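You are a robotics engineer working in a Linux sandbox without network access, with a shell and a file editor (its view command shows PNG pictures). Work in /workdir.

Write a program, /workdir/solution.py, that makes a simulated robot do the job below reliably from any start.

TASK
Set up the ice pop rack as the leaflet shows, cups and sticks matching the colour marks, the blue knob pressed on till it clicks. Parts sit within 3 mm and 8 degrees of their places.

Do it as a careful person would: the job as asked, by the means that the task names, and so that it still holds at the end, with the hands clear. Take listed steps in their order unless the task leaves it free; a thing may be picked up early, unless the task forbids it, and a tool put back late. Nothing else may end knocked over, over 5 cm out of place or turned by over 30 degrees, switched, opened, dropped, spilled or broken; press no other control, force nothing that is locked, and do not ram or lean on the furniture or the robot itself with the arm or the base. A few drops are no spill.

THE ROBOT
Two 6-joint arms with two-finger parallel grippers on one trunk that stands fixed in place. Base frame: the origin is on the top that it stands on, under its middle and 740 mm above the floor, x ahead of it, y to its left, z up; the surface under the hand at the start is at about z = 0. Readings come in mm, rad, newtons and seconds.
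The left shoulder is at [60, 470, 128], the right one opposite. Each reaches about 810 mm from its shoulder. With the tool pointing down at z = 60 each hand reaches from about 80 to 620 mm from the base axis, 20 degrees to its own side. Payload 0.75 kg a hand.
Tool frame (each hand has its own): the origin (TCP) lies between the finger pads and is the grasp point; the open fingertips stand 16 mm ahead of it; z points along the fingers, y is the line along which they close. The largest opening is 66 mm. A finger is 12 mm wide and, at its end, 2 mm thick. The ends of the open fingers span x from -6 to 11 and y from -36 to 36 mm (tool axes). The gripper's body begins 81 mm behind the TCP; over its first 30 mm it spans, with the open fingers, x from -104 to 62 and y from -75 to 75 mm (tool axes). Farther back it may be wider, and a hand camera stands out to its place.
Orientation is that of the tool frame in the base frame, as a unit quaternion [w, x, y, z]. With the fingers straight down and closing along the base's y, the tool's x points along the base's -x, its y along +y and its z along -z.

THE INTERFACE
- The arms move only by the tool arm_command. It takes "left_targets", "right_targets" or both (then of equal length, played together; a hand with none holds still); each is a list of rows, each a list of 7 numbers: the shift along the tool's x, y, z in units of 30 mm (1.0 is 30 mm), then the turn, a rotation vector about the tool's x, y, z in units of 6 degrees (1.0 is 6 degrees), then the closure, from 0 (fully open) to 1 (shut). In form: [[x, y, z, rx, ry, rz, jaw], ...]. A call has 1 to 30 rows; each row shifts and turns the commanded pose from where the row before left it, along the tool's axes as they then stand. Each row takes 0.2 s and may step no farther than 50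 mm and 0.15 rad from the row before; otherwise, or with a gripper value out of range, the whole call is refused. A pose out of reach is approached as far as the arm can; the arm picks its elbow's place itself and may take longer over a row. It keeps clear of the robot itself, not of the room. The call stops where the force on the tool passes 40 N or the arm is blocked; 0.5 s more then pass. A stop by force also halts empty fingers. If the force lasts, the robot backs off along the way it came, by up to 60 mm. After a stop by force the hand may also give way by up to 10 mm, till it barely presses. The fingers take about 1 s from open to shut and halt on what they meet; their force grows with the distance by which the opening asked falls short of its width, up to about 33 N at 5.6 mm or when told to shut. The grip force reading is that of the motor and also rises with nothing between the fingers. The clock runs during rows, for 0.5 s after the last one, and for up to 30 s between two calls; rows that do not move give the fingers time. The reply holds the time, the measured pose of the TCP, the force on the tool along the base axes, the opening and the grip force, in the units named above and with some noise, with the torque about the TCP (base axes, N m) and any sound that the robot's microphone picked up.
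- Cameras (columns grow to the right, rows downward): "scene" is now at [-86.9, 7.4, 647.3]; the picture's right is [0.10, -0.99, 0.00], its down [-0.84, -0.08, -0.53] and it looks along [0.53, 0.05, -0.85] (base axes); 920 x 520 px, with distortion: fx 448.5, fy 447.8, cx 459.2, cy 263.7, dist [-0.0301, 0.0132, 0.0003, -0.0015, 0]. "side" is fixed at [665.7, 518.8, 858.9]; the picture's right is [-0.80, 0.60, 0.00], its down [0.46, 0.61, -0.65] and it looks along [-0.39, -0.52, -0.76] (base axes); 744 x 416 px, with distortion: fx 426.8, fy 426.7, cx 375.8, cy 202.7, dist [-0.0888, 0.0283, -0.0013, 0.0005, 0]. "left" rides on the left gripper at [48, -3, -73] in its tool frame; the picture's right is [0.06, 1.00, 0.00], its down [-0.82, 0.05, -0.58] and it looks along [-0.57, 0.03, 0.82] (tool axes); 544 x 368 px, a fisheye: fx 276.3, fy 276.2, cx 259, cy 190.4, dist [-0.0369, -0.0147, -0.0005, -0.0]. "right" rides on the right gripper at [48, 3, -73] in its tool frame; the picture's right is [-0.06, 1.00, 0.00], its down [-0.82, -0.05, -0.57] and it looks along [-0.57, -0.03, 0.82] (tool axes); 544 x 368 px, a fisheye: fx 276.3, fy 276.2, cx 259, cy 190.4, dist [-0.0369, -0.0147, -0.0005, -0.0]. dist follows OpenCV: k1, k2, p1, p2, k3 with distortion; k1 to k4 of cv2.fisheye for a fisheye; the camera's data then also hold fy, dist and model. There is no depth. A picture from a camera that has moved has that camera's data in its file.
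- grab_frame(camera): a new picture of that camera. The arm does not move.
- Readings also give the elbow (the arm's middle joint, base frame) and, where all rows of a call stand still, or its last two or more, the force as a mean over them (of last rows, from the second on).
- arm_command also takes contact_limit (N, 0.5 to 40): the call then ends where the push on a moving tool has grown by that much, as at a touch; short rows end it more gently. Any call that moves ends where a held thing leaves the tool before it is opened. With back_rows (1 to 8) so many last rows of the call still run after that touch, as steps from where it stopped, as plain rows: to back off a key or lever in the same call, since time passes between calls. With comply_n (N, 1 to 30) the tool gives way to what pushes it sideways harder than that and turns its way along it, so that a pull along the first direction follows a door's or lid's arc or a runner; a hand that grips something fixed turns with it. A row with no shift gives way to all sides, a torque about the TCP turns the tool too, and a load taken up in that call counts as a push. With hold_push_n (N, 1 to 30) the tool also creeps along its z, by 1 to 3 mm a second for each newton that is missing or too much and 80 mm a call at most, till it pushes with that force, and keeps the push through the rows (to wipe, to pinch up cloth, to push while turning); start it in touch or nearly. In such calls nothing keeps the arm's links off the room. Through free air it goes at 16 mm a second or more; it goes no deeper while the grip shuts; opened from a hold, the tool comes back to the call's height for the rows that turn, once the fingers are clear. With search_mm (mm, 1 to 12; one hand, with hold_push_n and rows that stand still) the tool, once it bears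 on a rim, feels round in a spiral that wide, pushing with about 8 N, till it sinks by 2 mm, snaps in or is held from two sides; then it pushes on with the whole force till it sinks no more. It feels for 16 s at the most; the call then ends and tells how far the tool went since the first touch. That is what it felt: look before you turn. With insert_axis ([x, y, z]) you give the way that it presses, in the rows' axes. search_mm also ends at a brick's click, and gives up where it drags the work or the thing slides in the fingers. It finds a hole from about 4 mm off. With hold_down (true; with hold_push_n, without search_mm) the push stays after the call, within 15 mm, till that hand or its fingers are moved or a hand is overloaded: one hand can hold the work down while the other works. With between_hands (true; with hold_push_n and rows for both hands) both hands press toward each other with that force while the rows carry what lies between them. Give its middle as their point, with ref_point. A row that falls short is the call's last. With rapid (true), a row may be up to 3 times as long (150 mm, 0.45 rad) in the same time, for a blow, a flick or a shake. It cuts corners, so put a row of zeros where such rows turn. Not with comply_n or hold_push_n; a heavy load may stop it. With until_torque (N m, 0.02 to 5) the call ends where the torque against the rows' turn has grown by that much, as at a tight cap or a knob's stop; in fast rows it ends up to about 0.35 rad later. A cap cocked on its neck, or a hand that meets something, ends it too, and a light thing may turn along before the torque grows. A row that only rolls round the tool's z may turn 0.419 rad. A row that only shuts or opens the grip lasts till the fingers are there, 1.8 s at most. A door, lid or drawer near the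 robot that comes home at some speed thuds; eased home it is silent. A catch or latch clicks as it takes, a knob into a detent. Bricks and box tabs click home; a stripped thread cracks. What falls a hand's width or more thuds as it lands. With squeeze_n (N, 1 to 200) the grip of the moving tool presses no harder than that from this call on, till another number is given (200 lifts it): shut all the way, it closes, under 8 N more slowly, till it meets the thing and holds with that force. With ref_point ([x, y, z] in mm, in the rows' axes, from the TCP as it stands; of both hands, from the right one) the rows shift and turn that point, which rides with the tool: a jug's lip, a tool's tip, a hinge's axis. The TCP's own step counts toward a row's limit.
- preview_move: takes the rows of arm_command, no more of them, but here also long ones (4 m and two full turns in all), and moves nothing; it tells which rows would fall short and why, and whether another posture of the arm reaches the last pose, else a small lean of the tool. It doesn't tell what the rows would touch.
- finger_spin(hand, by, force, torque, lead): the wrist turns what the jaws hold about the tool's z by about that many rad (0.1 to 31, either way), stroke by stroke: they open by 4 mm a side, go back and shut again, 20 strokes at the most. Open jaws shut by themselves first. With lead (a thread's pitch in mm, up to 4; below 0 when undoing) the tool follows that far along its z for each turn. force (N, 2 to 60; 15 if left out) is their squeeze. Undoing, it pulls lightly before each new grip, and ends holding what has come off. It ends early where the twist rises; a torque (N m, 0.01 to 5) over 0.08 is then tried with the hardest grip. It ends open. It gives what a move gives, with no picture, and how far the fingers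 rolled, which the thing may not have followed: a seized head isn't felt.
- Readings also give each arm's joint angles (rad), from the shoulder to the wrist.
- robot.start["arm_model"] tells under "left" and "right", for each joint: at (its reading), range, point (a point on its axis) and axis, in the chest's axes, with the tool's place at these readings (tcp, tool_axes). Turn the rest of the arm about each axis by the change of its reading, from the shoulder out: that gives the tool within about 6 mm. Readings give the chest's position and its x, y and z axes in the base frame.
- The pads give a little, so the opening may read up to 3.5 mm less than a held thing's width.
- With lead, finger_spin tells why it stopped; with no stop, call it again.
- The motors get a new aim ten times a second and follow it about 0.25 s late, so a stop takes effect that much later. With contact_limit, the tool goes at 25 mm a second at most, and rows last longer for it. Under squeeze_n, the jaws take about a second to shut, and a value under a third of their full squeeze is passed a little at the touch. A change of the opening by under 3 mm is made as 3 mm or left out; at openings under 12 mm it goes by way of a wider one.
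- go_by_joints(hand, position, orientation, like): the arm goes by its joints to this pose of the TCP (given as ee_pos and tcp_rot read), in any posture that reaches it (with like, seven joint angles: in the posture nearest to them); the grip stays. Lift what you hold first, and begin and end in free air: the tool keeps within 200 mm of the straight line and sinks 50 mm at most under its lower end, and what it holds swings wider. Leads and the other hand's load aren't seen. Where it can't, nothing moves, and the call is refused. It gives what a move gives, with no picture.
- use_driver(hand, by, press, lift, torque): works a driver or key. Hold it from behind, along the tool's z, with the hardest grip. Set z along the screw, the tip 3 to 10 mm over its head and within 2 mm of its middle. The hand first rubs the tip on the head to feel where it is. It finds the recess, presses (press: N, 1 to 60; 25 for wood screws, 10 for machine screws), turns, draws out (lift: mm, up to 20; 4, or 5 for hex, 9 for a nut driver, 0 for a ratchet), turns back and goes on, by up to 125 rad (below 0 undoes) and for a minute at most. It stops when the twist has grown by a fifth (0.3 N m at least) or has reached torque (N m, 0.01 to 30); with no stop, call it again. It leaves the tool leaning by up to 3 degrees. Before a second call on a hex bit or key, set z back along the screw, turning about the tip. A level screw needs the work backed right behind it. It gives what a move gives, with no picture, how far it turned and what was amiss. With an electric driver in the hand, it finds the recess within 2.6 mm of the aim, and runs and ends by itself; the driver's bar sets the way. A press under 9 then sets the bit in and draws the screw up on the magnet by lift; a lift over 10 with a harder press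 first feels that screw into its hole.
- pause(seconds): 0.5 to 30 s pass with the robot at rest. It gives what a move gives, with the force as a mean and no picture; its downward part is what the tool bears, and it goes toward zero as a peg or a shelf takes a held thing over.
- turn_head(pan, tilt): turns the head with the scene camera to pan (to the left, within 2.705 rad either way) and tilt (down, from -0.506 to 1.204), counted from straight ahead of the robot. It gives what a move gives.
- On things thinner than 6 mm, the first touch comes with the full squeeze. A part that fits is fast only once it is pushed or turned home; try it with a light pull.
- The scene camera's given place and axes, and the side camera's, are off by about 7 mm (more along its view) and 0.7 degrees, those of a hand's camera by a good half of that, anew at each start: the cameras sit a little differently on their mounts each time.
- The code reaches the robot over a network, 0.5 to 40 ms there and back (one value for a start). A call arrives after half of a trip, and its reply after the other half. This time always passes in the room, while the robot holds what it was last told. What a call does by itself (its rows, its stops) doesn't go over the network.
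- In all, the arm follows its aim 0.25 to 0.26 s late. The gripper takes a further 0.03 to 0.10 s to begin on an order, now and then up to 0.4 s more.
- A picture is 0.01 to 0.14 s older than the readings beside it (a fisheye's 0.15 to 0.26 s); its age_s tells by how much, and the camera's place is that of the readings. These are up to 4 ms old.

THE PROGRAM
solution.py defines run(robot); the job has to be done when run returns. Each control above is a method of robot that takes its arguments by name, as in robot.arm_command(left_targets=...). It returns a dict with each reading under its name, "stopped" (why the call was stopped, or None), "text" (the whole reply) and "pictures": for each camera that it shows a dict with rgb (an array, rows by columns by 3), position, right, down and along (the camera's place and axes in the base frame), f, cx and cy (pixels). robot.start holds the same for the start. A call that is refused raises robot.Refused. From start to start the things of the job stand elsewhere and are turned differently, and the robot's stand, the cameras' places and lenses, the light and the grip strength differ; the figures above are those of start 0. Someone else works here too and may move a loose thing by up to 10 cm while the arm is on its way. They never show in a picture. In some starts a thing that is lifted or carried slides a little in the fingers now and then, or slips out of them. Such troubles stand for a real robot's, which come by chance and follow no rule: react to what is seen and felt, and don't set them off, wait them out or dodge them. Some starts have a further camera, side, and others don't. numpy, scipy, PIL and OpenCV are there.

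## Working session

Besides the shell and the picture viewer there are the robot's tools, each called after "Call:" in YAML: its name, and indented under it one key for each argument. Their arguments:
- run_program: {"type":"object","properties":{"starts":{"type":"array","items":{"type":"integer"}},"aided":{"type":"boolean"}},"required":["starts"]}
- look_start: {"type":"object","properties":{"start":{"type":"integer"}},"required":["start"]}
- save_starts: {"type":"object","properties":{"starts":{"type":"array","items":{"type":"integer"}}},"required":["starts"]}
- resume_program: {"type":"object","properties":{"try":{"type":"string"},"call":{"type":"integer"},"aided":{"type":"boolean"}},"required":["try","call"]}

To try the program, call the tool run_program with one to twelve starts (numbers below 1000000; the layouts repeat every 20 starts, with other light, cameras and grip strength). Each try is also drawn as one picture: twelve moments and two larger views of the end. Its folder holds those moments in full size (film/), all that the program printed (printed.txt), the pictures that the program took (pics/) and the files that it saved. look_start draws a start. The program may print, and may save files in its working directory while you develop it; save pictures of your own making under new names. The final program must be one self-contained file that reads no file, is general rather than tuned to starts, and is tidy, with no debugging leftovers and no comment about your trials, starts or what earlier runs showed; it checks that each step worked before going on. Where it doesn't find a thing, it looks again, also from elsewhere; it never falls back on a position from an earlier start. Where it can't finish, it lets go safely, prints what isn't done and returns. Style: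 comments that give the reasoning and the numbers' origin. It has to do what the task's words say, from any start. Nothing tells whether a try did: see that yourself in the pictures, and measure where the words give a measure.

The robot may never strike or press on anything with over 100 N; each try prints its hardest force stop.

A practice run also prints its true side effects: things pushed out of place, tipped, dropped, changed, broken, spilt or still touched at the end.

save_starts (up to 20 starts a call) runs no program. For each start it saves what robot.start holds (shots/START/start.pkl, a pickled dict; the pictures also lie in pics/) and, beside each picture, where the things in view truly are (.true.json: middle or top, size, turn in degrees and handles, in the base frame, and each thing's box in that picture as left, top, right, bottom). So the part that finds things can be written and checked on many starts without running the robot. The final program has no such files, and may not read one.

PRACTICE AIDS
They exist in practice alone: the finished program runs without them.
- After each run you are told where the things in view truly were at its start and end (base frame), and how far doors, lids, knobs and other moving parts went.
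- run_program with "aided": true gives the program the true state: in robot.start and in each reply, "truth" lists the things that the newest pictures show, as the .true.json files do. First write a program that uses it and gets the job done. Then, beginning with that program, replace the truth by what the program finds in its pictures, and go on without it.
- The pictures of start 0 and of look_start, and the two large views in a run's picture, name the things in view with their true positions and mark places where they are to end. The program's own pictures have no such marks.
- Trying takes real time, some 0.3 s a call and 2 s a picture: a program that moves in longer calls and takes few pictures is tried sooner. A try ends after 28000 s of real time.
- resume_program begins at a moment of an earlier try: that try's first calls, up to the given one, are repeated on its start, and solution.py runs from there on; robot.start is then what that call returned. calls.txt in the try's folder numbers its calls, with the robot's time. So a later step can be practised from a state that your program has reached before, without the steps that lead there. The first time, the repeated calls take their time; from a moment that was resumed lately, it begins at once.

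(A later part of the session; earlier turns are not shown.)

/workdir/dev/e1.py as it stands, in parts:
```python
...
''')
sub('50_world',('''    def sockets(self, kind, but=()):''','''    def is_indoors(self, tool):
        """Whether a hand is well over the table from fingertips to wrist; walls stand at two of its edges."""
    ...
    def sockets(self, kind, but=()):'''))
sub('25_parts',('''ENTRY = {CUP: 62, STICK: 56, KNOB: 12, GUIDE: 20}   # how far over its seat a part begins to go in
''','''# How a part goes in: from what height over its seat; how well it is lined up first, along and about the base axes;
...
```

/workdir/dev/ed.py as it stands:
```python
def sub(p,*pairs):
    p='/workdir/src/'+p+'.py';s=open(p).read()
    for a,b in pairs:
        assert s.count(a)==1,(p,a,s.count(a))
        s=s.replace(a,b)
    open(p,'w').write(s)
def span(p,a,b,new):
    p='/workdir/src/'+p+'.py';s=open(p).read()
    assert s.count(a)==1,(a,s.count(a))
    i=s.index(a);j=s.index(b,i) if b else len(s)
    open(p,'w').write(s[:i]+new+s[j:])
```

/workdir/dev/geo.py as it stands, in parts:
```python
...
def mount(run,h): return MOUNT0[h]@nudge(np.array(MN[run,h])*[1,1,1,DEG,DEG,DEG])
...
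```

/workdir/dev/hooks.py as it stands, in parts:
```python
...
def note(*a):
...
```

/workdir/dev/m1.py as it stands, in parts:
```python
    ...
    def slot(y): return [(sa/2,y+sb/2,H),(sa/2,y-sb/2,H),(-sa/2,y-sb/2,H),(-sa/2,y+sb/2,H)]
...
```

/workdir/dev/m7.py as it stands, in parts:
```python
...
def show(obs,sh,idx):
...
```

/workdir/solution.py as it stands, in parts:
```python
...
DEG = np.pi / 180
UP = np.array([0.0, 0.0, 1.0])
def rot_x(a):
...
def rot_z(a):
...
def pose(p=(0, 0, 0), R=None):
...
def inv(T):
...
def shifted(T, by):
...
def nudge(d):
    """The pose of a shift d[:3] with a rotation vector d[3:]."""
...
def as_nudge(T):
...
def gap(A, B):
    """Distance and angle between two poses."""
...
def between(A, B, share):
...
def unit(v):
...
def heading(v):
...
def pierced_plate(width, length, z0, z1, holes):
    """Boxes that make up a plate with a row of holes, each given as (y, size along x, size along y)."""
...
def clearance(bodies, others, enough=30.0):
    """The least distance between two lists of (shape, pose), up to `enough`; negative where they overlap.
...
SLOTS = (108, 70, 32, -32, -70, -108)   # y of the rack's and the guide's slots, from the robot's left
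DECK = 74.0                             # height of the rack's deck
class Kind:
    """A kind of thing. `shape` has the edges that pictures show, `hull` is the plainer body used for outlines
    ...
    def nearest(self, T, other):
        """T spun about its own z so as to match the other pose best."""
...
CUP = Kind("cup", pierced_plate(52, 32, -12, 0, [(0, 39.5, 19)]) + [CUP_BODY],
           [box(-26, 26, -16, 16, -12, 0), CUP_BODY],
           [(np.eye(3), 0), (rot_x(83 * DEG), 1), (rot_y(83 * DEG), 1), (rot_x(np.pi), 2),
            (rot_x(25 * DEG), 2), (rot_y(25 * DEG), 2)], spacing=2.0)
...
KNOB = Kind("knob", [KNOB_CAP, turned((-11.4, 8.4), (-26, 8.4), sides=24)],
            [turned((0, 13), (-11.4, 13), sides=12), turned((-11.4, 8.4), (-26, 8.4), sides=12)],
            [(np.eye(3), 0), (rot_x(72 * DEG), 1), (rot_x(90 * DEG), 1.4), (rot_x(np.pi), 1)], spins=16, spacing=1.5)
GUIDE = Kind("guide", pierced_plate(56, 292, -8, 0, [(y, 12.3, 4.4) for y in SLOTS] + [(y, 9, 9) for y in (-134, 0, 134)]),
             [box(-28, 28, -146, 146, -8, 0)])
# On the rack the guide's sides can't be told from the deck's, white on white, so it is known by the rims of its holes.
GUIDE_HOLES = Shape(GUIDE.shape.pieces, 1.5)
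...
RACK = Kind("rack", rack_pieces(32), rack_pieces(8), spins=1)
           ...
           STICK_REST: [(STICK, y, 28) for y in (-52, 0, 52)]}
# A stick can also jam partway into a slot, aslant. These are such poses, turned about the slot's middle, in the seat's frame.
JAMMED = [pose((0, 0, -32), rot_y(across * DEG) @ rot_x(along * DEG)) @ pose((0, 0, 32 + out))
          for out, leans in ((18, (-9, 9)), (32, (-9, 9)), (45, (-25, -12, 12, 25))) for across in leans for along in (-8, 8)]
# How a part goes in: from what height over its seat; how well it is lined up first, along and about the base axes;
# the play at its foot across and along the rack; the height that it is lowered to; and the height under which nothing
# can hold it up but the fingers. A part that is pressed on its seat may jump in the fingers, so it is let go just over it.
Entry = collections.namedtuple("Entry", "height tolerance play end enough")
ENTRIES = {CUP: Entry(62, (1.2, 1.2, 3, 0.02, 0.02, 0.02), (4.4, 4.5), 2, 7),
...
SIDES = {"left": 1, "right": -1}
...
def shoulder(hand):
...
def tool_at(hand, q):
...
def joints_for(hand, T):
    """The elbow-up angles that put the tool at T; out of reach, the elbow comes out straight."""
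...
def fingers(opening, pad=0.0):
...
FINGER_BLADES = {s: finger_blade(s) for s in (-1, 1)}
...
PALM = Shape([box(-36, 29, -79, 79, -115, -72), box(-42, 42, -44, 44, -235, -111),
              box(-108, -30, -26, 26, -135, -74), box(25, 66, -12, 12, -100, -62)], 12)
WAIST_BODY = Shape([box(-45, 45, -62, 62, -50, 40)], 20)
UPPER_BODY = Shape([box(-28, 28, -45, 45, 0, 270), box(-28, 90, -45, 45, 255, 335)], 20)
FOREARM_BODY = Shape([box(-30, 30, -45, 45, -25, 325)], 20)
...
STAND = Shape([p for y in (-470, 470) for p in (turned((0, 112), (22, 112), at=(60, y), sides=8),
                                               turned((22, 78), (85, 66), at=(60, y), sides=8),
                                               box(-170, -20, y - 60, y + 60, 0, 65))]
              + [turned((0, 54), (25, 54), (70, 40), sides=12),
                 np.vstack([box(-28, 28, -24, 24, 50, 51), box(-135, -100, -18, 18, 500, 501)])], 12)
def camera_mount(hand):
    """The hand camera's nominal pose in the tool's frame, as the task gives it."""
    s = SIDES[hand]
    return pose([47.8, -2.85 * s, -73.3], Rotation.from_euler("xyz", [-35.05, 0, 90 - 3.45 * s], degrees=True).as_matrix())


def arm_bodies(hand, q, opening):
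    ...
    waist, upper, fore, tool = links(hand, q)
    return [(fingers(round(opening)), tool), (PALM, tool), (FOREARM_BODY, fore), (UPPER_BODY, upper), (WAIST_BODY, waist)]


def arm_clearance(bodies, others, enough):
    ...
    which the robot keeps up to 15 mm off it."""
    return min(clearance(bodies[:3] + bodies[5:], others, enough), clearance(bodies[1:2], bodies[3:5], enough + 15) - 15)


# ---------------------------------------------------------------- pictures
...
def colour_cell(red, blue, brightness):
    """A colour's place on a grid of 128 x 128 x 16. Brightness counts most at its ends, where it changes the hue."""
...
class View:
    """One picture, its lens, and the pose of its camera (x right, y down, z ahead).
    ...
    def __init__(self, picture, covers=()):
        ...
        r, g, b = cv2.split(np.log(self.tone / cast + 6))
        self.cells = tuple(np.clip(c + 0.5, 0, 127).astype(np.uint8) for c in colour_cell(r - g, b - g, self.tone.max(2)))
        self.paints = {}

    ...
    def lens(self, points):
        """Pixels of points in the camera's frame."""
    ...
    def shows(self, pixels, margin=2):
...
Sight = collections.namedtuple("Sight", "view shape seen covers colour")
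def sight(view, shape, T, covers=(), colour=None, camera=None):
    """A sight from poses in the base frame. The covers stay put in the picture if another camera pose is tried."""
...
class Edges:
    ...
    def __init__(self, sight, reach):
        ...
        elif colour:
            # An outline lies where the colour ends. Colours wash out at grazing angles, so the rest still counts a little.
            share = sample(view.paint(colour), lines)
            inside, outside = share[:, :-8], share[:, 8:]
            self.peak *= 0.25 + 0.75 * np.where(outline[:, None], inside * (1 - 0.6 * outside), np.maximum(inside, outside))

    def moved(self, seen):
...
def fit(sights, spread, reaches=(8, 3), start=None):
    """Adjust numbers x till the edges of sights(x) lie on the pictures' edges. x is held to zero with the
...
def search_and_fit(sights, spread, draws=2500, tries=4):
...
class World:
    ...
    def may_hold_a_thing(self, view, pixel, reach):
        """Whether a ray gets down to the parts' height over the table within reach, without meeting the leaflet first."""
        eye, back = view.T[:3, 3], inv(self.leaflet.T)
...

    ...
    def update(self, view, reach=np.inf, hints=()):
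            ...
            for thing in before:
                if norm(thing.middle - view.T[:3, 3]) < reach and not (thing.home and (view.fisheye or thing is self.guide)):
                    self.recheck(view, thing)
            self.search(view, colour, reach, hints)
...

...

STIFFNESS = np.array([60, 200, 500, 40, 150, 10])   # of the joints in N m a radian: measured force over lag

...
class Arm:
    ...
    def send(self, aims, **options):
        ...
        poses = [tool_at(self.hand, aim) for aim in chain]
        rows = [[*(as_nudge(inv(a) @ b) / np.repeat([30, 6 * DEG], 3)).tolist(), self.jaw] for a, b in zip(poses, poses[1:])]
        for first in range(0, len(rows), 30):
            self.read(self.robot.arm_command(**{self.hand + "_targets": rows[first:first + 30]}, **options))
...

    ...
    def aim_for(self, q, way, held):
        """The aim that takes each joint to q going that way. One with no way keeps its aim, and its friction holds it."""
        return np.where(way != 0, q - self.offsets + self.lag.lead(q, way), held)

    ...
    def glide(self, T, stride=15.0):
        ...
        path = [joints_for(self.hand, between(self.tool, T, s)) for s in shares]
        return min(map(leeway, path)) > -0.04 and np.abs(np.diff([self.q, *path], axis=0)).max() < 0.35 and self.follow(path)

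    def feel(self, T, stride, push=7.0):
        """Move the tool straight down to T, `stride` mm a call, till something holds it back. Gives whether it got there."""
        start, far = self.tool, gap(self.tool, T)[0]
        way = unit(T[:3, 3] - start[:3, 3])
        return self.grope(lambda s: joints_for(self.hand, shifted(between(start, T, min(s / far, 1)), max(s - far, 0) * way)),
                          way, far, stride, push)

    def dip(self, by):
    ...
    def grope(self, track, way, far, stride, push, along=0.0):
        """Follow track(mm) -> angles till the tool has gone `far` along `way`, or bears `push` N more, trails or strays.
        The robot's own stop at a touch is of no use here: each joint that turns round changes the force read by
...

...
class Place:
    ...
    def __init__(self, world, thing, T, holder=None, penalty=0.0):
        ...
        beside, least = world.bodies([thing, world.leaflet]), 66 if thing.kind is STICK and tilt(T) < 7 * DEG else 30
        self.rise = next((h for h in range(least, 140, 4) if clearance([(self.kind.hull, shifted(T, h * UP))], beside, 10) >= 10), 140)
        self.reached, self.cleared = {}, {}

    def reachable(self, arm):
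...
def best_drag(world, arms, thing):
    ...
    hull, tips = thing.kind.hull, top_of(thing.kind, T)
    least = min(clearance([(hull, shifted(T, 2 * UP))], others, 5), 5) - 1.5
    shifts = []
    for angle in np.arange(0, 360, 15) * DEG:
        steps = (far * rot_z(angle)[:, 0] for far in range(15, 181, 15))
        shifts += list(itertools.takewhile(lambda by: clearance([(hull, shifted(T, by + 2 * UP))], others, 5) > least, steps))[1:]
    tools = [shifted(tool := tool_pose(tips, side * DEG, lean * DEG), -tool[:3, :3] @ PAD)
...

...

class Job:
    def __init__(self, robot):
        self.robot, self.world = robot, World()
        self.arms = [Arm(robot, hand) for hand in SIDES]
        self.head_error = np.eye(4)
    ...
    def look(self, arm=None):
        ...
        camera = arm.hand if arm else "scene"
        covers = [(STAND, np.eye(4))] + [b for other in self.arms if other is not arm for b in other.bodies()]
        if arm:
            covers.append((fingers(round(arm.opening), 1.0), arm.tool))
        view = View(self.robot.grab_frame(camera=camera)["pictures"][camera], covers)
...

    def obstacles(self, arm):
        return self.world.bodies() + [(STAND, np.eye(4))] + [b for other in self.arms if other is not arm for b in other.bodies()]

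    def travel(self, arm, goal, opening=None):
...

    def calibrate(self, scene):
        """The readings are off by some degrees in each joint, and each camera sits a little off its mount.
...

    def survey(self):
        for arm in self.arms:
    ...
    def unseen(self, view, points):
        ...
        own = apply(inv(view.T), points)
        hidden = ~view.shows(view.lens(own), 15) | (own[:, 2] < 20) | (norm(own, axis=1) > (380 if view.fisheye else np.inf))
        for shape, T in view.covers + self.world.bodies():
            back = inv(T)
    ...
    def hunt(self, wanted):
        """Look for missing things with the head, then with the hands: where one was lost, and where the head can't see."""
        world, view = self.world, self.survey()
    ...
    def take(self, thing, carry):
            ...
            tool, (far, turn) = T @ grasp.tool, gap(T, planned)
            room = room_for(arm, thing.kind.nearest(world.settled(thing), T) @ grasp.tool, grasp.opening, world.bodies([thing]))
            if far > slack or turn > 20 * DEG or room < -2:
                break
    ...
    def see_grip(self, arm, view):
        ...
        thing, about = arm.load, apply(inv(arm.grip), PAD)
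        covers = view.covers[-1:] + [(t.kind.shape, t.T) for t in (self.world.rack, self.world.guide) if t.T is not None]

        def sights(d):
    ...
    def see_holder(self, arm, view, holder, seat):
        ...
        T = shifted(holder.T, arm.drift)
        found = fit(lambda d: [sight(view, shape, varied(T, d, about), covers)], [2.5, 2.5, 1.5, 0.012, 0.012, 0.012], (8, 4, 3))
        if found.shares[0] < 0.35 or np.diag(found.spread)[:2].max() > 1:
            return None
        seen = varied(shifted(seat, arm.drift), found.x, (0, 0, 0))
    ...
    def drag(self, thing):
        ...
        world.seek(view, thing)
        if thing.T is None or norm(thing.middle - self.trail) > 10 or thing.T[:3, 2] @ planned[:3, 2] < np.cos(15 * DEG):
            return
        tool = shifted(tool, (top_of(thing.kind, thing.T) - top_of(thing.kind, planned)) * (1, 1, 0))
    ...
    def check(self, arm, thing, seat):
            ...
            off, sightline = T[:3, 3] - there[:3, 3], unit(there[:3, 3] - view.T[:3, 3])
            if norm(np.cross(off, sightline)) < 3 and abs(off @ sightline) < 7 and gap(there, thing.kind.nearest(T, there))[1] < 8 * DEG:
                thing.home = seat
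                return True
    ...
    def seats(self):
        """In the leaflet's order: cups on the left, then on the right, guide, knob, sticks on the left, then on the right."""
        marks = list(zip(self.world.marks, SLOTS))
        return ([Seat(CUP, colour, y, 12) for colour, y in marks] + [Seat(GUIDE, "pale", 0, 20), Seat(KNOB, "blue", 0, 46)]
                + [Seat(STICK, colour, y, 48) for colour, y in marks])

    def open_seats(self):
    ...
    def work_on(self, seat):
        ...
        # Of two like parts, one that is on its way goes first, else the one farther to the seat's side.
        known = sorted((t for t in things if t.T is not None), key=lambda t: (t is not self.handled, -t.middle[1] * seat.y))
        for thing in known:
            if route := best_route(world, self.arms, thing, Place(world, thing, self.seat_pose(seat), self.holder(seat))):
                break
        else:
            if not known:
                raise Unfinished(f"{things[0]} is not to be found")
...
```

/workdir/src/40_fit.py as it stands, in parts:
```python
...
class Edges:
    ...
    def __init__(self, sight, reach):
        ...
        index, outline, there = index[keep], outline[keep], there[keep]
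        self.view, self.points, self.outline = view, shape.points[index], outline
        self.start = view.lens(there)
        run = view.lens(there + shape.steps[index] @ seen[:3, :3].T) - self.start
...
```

```bash
cd /workdir; cp -r src /workdir/dev/src_before_tidy; cat > dev/_e.py <<'E'
from ed import *
sub('25_parts',
 ('''GUIDE = Kind("guide", pierced_plate(56, 292, -8, 0, [(y, 12.3, 4.4) for y in SLOTS] + [(y, 9, 9) for y in (-134, 0, 134)]),
''','''GUIDE = Kind("guide",
             pierced_plate(56, 292, -8, 0, [(y, 12.3, 4.4) for y in SLOTS] + [(y, 9, 9) for y in (-134, 0, 134)]),
'''),
 ('''# A stick can also jam partway into a slot, aslant. These are such poses, turned about the slot's middle, in the seat's frame.
''','''# A stick can also jam partway into a slot, aslant. These are such poses in the seat's frame, turned about the slot.
'''),
 ('''          for out, leans in ((18, (-9, 9)), (32, (-9, 9)), (45, (-25, -12, 12, 25))) for across in leans for along in (-8, 8)]
''','''          for out, slants in ((18, (-9, 9)), (32, (-9, 9)), (45, (-25, -12, 12, 25)))
          for across in slants for along in (-8, 8)]
'''),
 ('''# can hold it up but the fingers. A part that is pressed on its seat may jump in the fingers, so it is let go just over it.
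''','''# can hold it up but the fingers. A part pressed on its seat may jump in the fingers, so it is let go just over it.
'''))
sub('27_body',
 ('''    return pose([47.8, -2.85 * s, -73.3], Rotation.from_euler("xyz", [-35.05, 0, 90 - 3.45 * s], degrees=True).as_matrix())
''','''    return pose([47.8, -2.85 * s, -73.3], rot_z((90 - 3.45 * s) * DEG) @ rot_x(-35.05 * DEG))
'''),
 ('''    return [(fingers(round(opening)), tool), (PALM, tool), (FOREARM_BODY, fore), (UPPER_BODY, upper), (WAIST_BODY, waist)]
''','''    return [(fingers(round(opening)), tool), (PALM, tool),
            (FOREARM_BODY, fore), (UPPER_BODY, upper), (WAIST_BODY, waist)]
'''),
 ('''    return min(clearance(bodies[:3] + bodies[5:], others, enough), clearance(bodies[1:2], bodies[3:5], enough + 15) - 15)
''','''    return min(clearance(bodies[:3] + bodies[5:], others, enough),
               clearance(bodies[1:2], bodies[3:5], enough + 15) - 15)
'''))
sub('30_view',
 ('''        self.cells = tuple(np.clip(c + 0.5, 0, 127).astype(np.uint8) for c in colour_cell(r - g, b - g, self.tone.max(2)))
''','''        cells = colour_cell(r - g, b - g, self.tone.max(2))
        self.cells = tuple(np.clip(c + 0.5, 0, 127).astype(np.uint8) for c in cells)
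'''))
sub('40_fit',
 ('''            # An outline lies where the colour ends. Colours wash out at grazing angles, so the rest still counts a little.
''','''            # An outline lies where the colour ends. Colours wash out at grazing angles, so the rest counts a little.
'''),
 ('''            self.peak *= 0.25 + 0.75 * np.where(outline[:, None], inside * (1 - 0.6 * outside), np.maximum(inside, outside))
''','''            agrees = np.where(outline[:, None], inside * (1 - 0.6 * outside), np.maximum(inside, outside))
            self.peak *= 0.25 + 0.75 * agrees
'''))
sub('50_world',
 ('''"""Whether a ray gets down to the parts' height over the table within reach, without meeting the leaflet first."""''',
  '''"""Whether a ray gets down to the parts' height over the table within reach, and before the leaflet."""'''),
 ('''                if norm(thing.middle - view.T[:3, 3]) < reach and not (thing.home and (view.fisheye or thing is self.guide)):
''','''                exempt = thing.home and (view.fisheye or thing is self.guide)
                if norm(thing.middle - view.T[:3, 3]) < reach and not exempt:
'''))
sub('60_arm',
 ('''        rows = [[*(as_nudge(inv(a) @ b) / np.repeat([30, 6 * DEG], 3)).tolist(), self.jaw] for a, b in zip(poses, poses[1:])]
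''','''        rows = [[*(as_nudge(inv(a) @ b) / ROW_UNITS).tolist(), self.jaw] for a, b in zip(poses, poses[1:])]
'''),
 ('''STIFFNESS = np''','''ROW_UNITS = np.repeat([30, 6 * DEG], 3)             # of arm_command
STIFFNESS = np'''),
 ('''"""The aim that takes each joint to q going that way. One with no way keeps its aim, and its friction holds it."""''',
  '''"""The aim that takes each joint to q going that way. One with no way keeps its aim, and friction holds it."""'''),
 ('''        return min(map(leeway, path)) > -0.04 and np.abs(np.diff([self.q, *path], axis=0)).max() < 0.35 and self.follow(path)
''','''        smooth = min(map(leeway, path)) > -0.04 and np.abs(np.diff([self.q, *path], axis=0)).max() < 0.35
        return smooth and self.follow(path)
'''),
 ('''"""Move the tool straight down to T, `stride` mm a call, till something holds it back. Gives whether it got there."""''',
  '''"""Move the tool straight to T, `stride` mm a call, or till it is held back. Gives whether it got there."""'''),
 ('''        return self.grope(lambda s: joints_for(self.hand, shifted(between(start, T, min(s / far, 1)), max(s - far, 0) * way)),
                          way, far, stride, push)
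''','''
        def track(s):
            return joints_for(self.hand, shifted(between(start, T, min(s / far, 1)), max(s - far, 0) * way))

        return self.grope(track, way, far, stride, push)
'''),
 ('''"""Follow track(mm) -> angles till the tool has gone `far` along `way`, or bears `push` N more, trails or strays.''',
  '''"""Follow track(mm) -> angles till the tool has gone `far` along `way`, bears `push` N more, trails or strays.'''))
sub('70_plan',
 ('''        self.rise = next((h for h in range(least, 140, 4) if clearance([(self.kind.hull, shifted(T, h * UP))], beside, 10) >= 10), 140)
''','''        self.rise = next((h for h in range(least, 140, 4)
                          if clearance([(self.kind.hull, shifted(T, h * UP))], beside, 10) >= 10), 140)
'''),
 ('''    least = min(clearance([(hull, shifted(T, 2 * UP))], others, 5), 5) - 1.5
    shifts = []
''','''
    def room(by):
        return clearance([(hull, shifted(T, by + 2 * UP))], others, 5)

    shifts, least = [], room(0) - 1.5
'''),
 ('''itertools.takewhile(lambda by: clearance([(hull, shifted(T, by + 2 * UP))], others, 5) > least, steps))[1:]''',
  '''itertools.takewhile(lambda by: room(by) > least, steps))[1:]'''))
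sub('80_job',
 ('''        covers = [(STAND, np.eye(4))] + [b for other in self.arms if other is not arm for b in other.bodies()]
        if arm:
''','''        covers = self.rest_of_robot(arm)
        if arm:
'''),
 ('''    def obstacles(self, arm):
        return self.world.bodies() + [(STAND, np.eye(4))] + [b for other in self.arms if other is not arm for b in other.bodies()]
''','''    def rest_of_robot(self, arm):
        return [(STAND, np.eye(4))] + [body for other in self.arms if other is not arm for body in other.bodies()]

    def obstacles(self, arm):
        return self.world.bodies() + self.rest_of_robot(arm)
'''),
 ('''        hidden = ~view.shows(view.lens(own), 15) | (own[:, 2] < 20) | (norm(own, axis=1) > (380 if view.fisheye else np.inf))
''','''        reach = 380 if view.fisheye else np.inf   # from farther, a stick's handle is under 9 pixels wide in a fisheye
        hidden = ~view.shows(view.lens(own), 15) | (own[:, 2] < 20) | (norm(own, axis=1) > reach)
'''),
 ('''"""Look for missing things with the head, then with the hands: where one was lost, and where the head can't see."""''',
  '''"""Look for missing things with the head, then with the hands: where one was lost, and out of the head's sight."""'''.replace("where one was lost, and out of the head's sight","where one was lost or the head can't see")),
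 ('''            room = room_for(arm, thing.kind.nearest(world.settled(thing), T) @ grasp.tool, grasp.opening, world.bodies([thing]))
''','''            settled = thing.kind.nearest(world.settled(thing), T)
            room = room_for(arm, settled @ grasp.tool, grasp.opening, world.bodies([thing]))
'''),
 ('''        covers = view.covers[-1:] + [(t.kind.shape, t.T) for t in (self.world.rack, self.world.guide) if t.T is not None]
''','''        holders = [t for t in (self.world.rack, self.world.guide) if t.T is not None]
        covers = view.covers[-1:] + [(t.kind.shape, t.T) for t in holders]
'''),
 ('''        found = fit(lambda d: [sight(view, shape, varied(T, d, about), covers)], [2.5, 2.5, 1.5, 0.012, 0.012, 0.012], (8, 4, 3))
''','''        found = fit(lambda d: [sight(view, shape, varied(T, d, about), covers)],
                    [2.5, 2.5, 1.5, 0.012, 0.012, 0.012], (8, 4, 3))
'''),
 ('''        if thing.T is None or norm(thing.middle - self.trail) > 10 or thing.T[:3, 2] @ planned[:3, 2] < np.cos(15 * DEG):
''','''        if (thing.T is None or norm(thing.middle - self.trail) > 10
                or thing.T[:3, 2] @ planned[:3, 2] < np.cos(15 * DEG)):
'''),
 ('''            if norm(np.cross(off, sightline)) < 3 and abs(off @ sightline) < 7 and gap(there, thing.kind.nearest(T, there))[1] < 8 * DEG:
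''','''            turn = gap(there, thing.kind.nearest(T, there))[1]
            if norm(np.cross(off, sightline)) < 3 and abs(off @ sightline) < 7 and turn < 8 * DEG:
'''),
 ('''"""In the leaflet's order: cups on the left, then on the right, guide, knob, sticks on the left, then on the right."""''',
  '''"""In the leaflet's order: left cups, right cups, guide, knob, left sticks, right sticks."""'''),
 ('''        return ([Seat(CUP, colour, y, 12) for colour, y in marks] + [Seat(GUIDE, "pale", 0, 20), Seat(KNOB, "blue", 0, 46)]
''','''        return ([Seat(CUP, colour, y, 12) for colour, y in marks]
                + [Seat(GUIDE, "pale", 0, 20), Seat(KNOB, "blue", 0, 46)]
'''),
 ('''        known = sorted((t for t in things if t.T is not None), key=lambda t: (t is not self.handled, -t.middle[1] * seat.y))
        for thing in known:
            if route := best_route(world, self.arms, thing, Place(world, thing, self.seat_pose(seat), self.holder(seat))):
''','''        known = sorted((t for t in things if t.T is not None),
                       key=lambda t: (t is not self.handled, -t.middle[1] * seat.y))
        for thing in known:
            goal = Place(world, thing, self.seat_pose(seat), self.holder(seat))
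            if route := best_route(world, self.arms, thing, goal):
'''))
span('80_job','    def calibrate(self, scene):','    def survey(self):','''    def shoot_rack(self, arm):
        """Pictures of the rack from three sides, with the angles read and the opening, which differs in each."""
        side, shots = SIDES[arm.hand], []
        for at, camera_side, lean, opening in (((0, 150, 125), 90, 10, 66), ((-90, 90, 125), 170, 5, 50),
                                               ((0, 70, 120), 90, 35, 34)):
            wanted = self.world.rack.T @ tool_pose(np.multiply(at, (1, side, 1)), side * camera_side * DEG, lean * DEG)
            inward = unit((shoulder(arm.hand) - wanted[:3, 3]) * (1, 1, 0))
            tools = (shifted(wanted, by * inward) for by in range(0, 240, 20))
            tool = next((T for T in tools if self.can_stand(arm, T, 30)), None)
            if tool is not None and self.travel(arm, joints_for(arm.hand, tool), opening):
                shots.append((self.look(arm), arm.angles, arm.opening))
        return shots

    def calibrate(self, scene):
        """The readings are off by some degrees in each joint, and each camera sits a little off its mount.
        The fingers show how a hand's camera sits, and the rack, seen from three sides by each, shows the rest."""
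        world, sightings = self.world, []
        guess = np.r_[world.rack.T[:2, 3], heading(world.rack.T[:, 0])]

        def errors(x):
            """In standard deviations, for the rack's x, y and heading and the twelve joints' offsets."""
            rack, offsets = pose((x[0], x[1], DECK), rot_z(x[2])), dict(zip(self.arms, x[3:].reshape(2, 6)))
            found = [miss(tool_at(arm.hand, angles + offsets[arm]) @ arm.mount, rack @ inv(seen), (0, 0, 100))
                     / np.repeat([0.8, 0.005], 3) for arm, angles, seen in sightings]
            return np.r_[(x[:3] - guess) / (12, 12, 0.015), x[3:] / np.tile(np.repeat([0.012, 0.04], 3), 2), *found]

        for arm in self.arms:
            shots = self.shoot_rack(arm)
            arm.mount = fitted_mount(arm.mount, [(view, opening) for view, _, opening in shots])
            for view, angles, opening in shots:
                tool = tool_at(arm.hand, angles + arm.offsets)
                view.T, view.covers = tool @ arm.mount, [(fingers(round(opening), 1.0), tool)]
                known = any(a is arm for a, _, _ in sightings)
                found = camera_error(view, world.rack.T, np.repeat([4, 0.015] if known else [9, 0.04], 3), 4000, 6)
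                note("rack", found.x * [1, 1, 1, 57, 57, 57], found.shares[0])  #D
                show("cal", [sight(view, RACK.shape, world.rack.T, view.covers, camera=view.T @ nudge(found.x))])  #D
                if found.shares[0] > 0.55:
                    sightings.append((arm, angles, inv(view.T @ nudge(found.x)) @ world.rack.T))
                    x = least_squares(errors, np.r_[guess, np.zeros(12)], loss="soft_l1", f_scale=2).x
                    world.rack.T = pose((x[0], x[1], DECK), rot_z(x[2]))
                    self.arms[0].offsets, self.arms[1].offsets = x[3:].reshape(2, 6)
            if not any(a is arm for a, _, _ in sightings):
                raise Unfinished(f"the {arm.hand} hand's camera doesn't make out the rack")
        note("offsets", x[:2], x[2:] / DEG, "\\n", errors(x)[15:].reshape(-1, 6))  #D
        self.head_error = nudge(camera_error(scene, world.rack.T, [5, 5, 9, 0.008, 0.008, 0.008]).x)
        note("head", as_nudge(self.head_error) * [1, 1, 1, 57, 57, 57])  #D
        scene = View(scene.picture, scene.covers)
        scene.T = scene.T @ self.head_error
        world.find_table(scene)
        world.find_leaflet(scene)
        return scene

''')
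sub('80_job',
 ('''

class Job:
''','''

def fitted_mount(nominal, shots):
    """A hand camera's pose in the tool's frame, from the fingers' outlines in a list of (picture, opening)."""
    def sights(d):
        return [Sight(view, blade, inv(nominal @ nudge(d)) @ pose((0, side * opening / 2, 0)), [], "dark")
                for view, opening in shots for side, blade in FINGER_BLADES.items()]

    return nominal @ nudge(search_and_fit(sights, [2.2, 2.2, 4, 0.004, 0.004, 0.004]).x)


def camera_error(view, rack, *search):
    """The fit of a nudge to a picture's camera that brings the rack's edges to where they show."""
    return search_and_fit(lambda d: [sight(view, RACK.shape, rack, view.covers, camera=view.T @ nudge(d))], *search)


class Job:
'''))
E
dev/py _e.py; python dev/build.py final; awk '{ if (length($0)>120) print NR": "$0}' solution.py
python - <<'E'
import numpy as np
from scipy.spatial.transform import Rotation
import sys; sys.path.insert(0,'/workdir')
import solution as S
for h,s in S.SIDES.items():
    print(np.abs(S.camera_mount(h)[:3,:3]-Rotation.from_euler("xyz", [-35.05, 0, 90 - 3.45 * s], degrees=True).as_matrix()).max())
E
```

```text
2095 lines
1.1102230246251565e-16
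2.220446049250313e-16
```

```bash
cd /workdir; python - <<'E'
import ast,re,collections
s=open('solution.py').read();t=ast.parse(s)
names=collections.Counter(re.findall(r'[A-Za-z_][A-Za-z_0-9]*',s))
for n in ast.walk(t):
    if isinstance(n,(ast.FunctionDef,ast.ClassDef)) and names[n.name]<2: print('unused def',n.name)
    if isinstance(n,ast.Name) and isinstance(n.ctx,ast.Store) and names[n.id]<2: print('unused name',n.id)
    if isinstance(n,ast.Attribute) and isinstance(n.ctx,ast.Store):
        loads=[m for m in ast.walk(t) if isinstance(m,ast.Attribute) and m.attr==n.attr and isinstance(m.ctx,ast.Load)]
        if not loads: print('unused attr',n.attr)
# locals stored but never loaded
for f in ast.walk(t):
    if isinstance(f,ast.FunctionDef):
        st={n.id for n in ast.walk(f) if isinstance(n,ast.Name) and isinstance(n.ctx,ast.Store)}
        ld={n.id for n in ast.walk(f) if isinstance(n,ast.Name) and isinstance(n.ctx,ast.Load)}
        ar={a.arg for a in f.args.args}
        if (st|ar)-ld-{'_','self'}: print(f.name,(st|ar)-ld-{'_','self'})
import builtins
defined=set(dir(builtins))|{n.id for n in ast.walk(t) if isinstance(n,ast.Name) and isinstance(n.ctx,ast.Store)}|{n.name for n in ast.walk(t) if isinstance(n,(ast.FunctionDef,ast.ClassDef))}|{a.arg for n in ast.walk(t) if isinstance(n,ast.arguments) for a in n.args+n.kwonlyargs+[x for x in (n.vararg,n.kwarg) if x]}|{(a.asname or a.name) for n in ast.walk(t) if isinstance(n,(ast.Import,ast.ImportFrom)) for a in n.names}|{n.name for n in ast.walk(t) if isinstance(n,ast.ExceptHandler)}
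print('undefined',{n.id for n in ast.walk(t) if isinstance(n,ast.Name)}-defined)
E
python dev/build.py
```

```text
unused def __str__
unused attr outline
undefined set()
2244 lines
```

```bash
cd /workdir; grep -n "\.outline" -r src dev/*.py | head; cat > dev/_e.py <<'E'
from ed import *
sub('40_fit',("        self.view, self.points, self.outline = view, shape.points[index], outline\n","        self.view, self.points = view, shape.points[index]\n"))
E
dev/py _e.py; python dev/build.py
```

```text
src/40_fit.py:25:        self.view, self.points, self.outline = view, shape.points[index], outline
dev/m3.py:25:    P=np.vstack([apply(T,e.points[e.outline]) for e,T in es]);N=np.vstack([e.normal[e.outline] for e,T in es])
2244 lines
```

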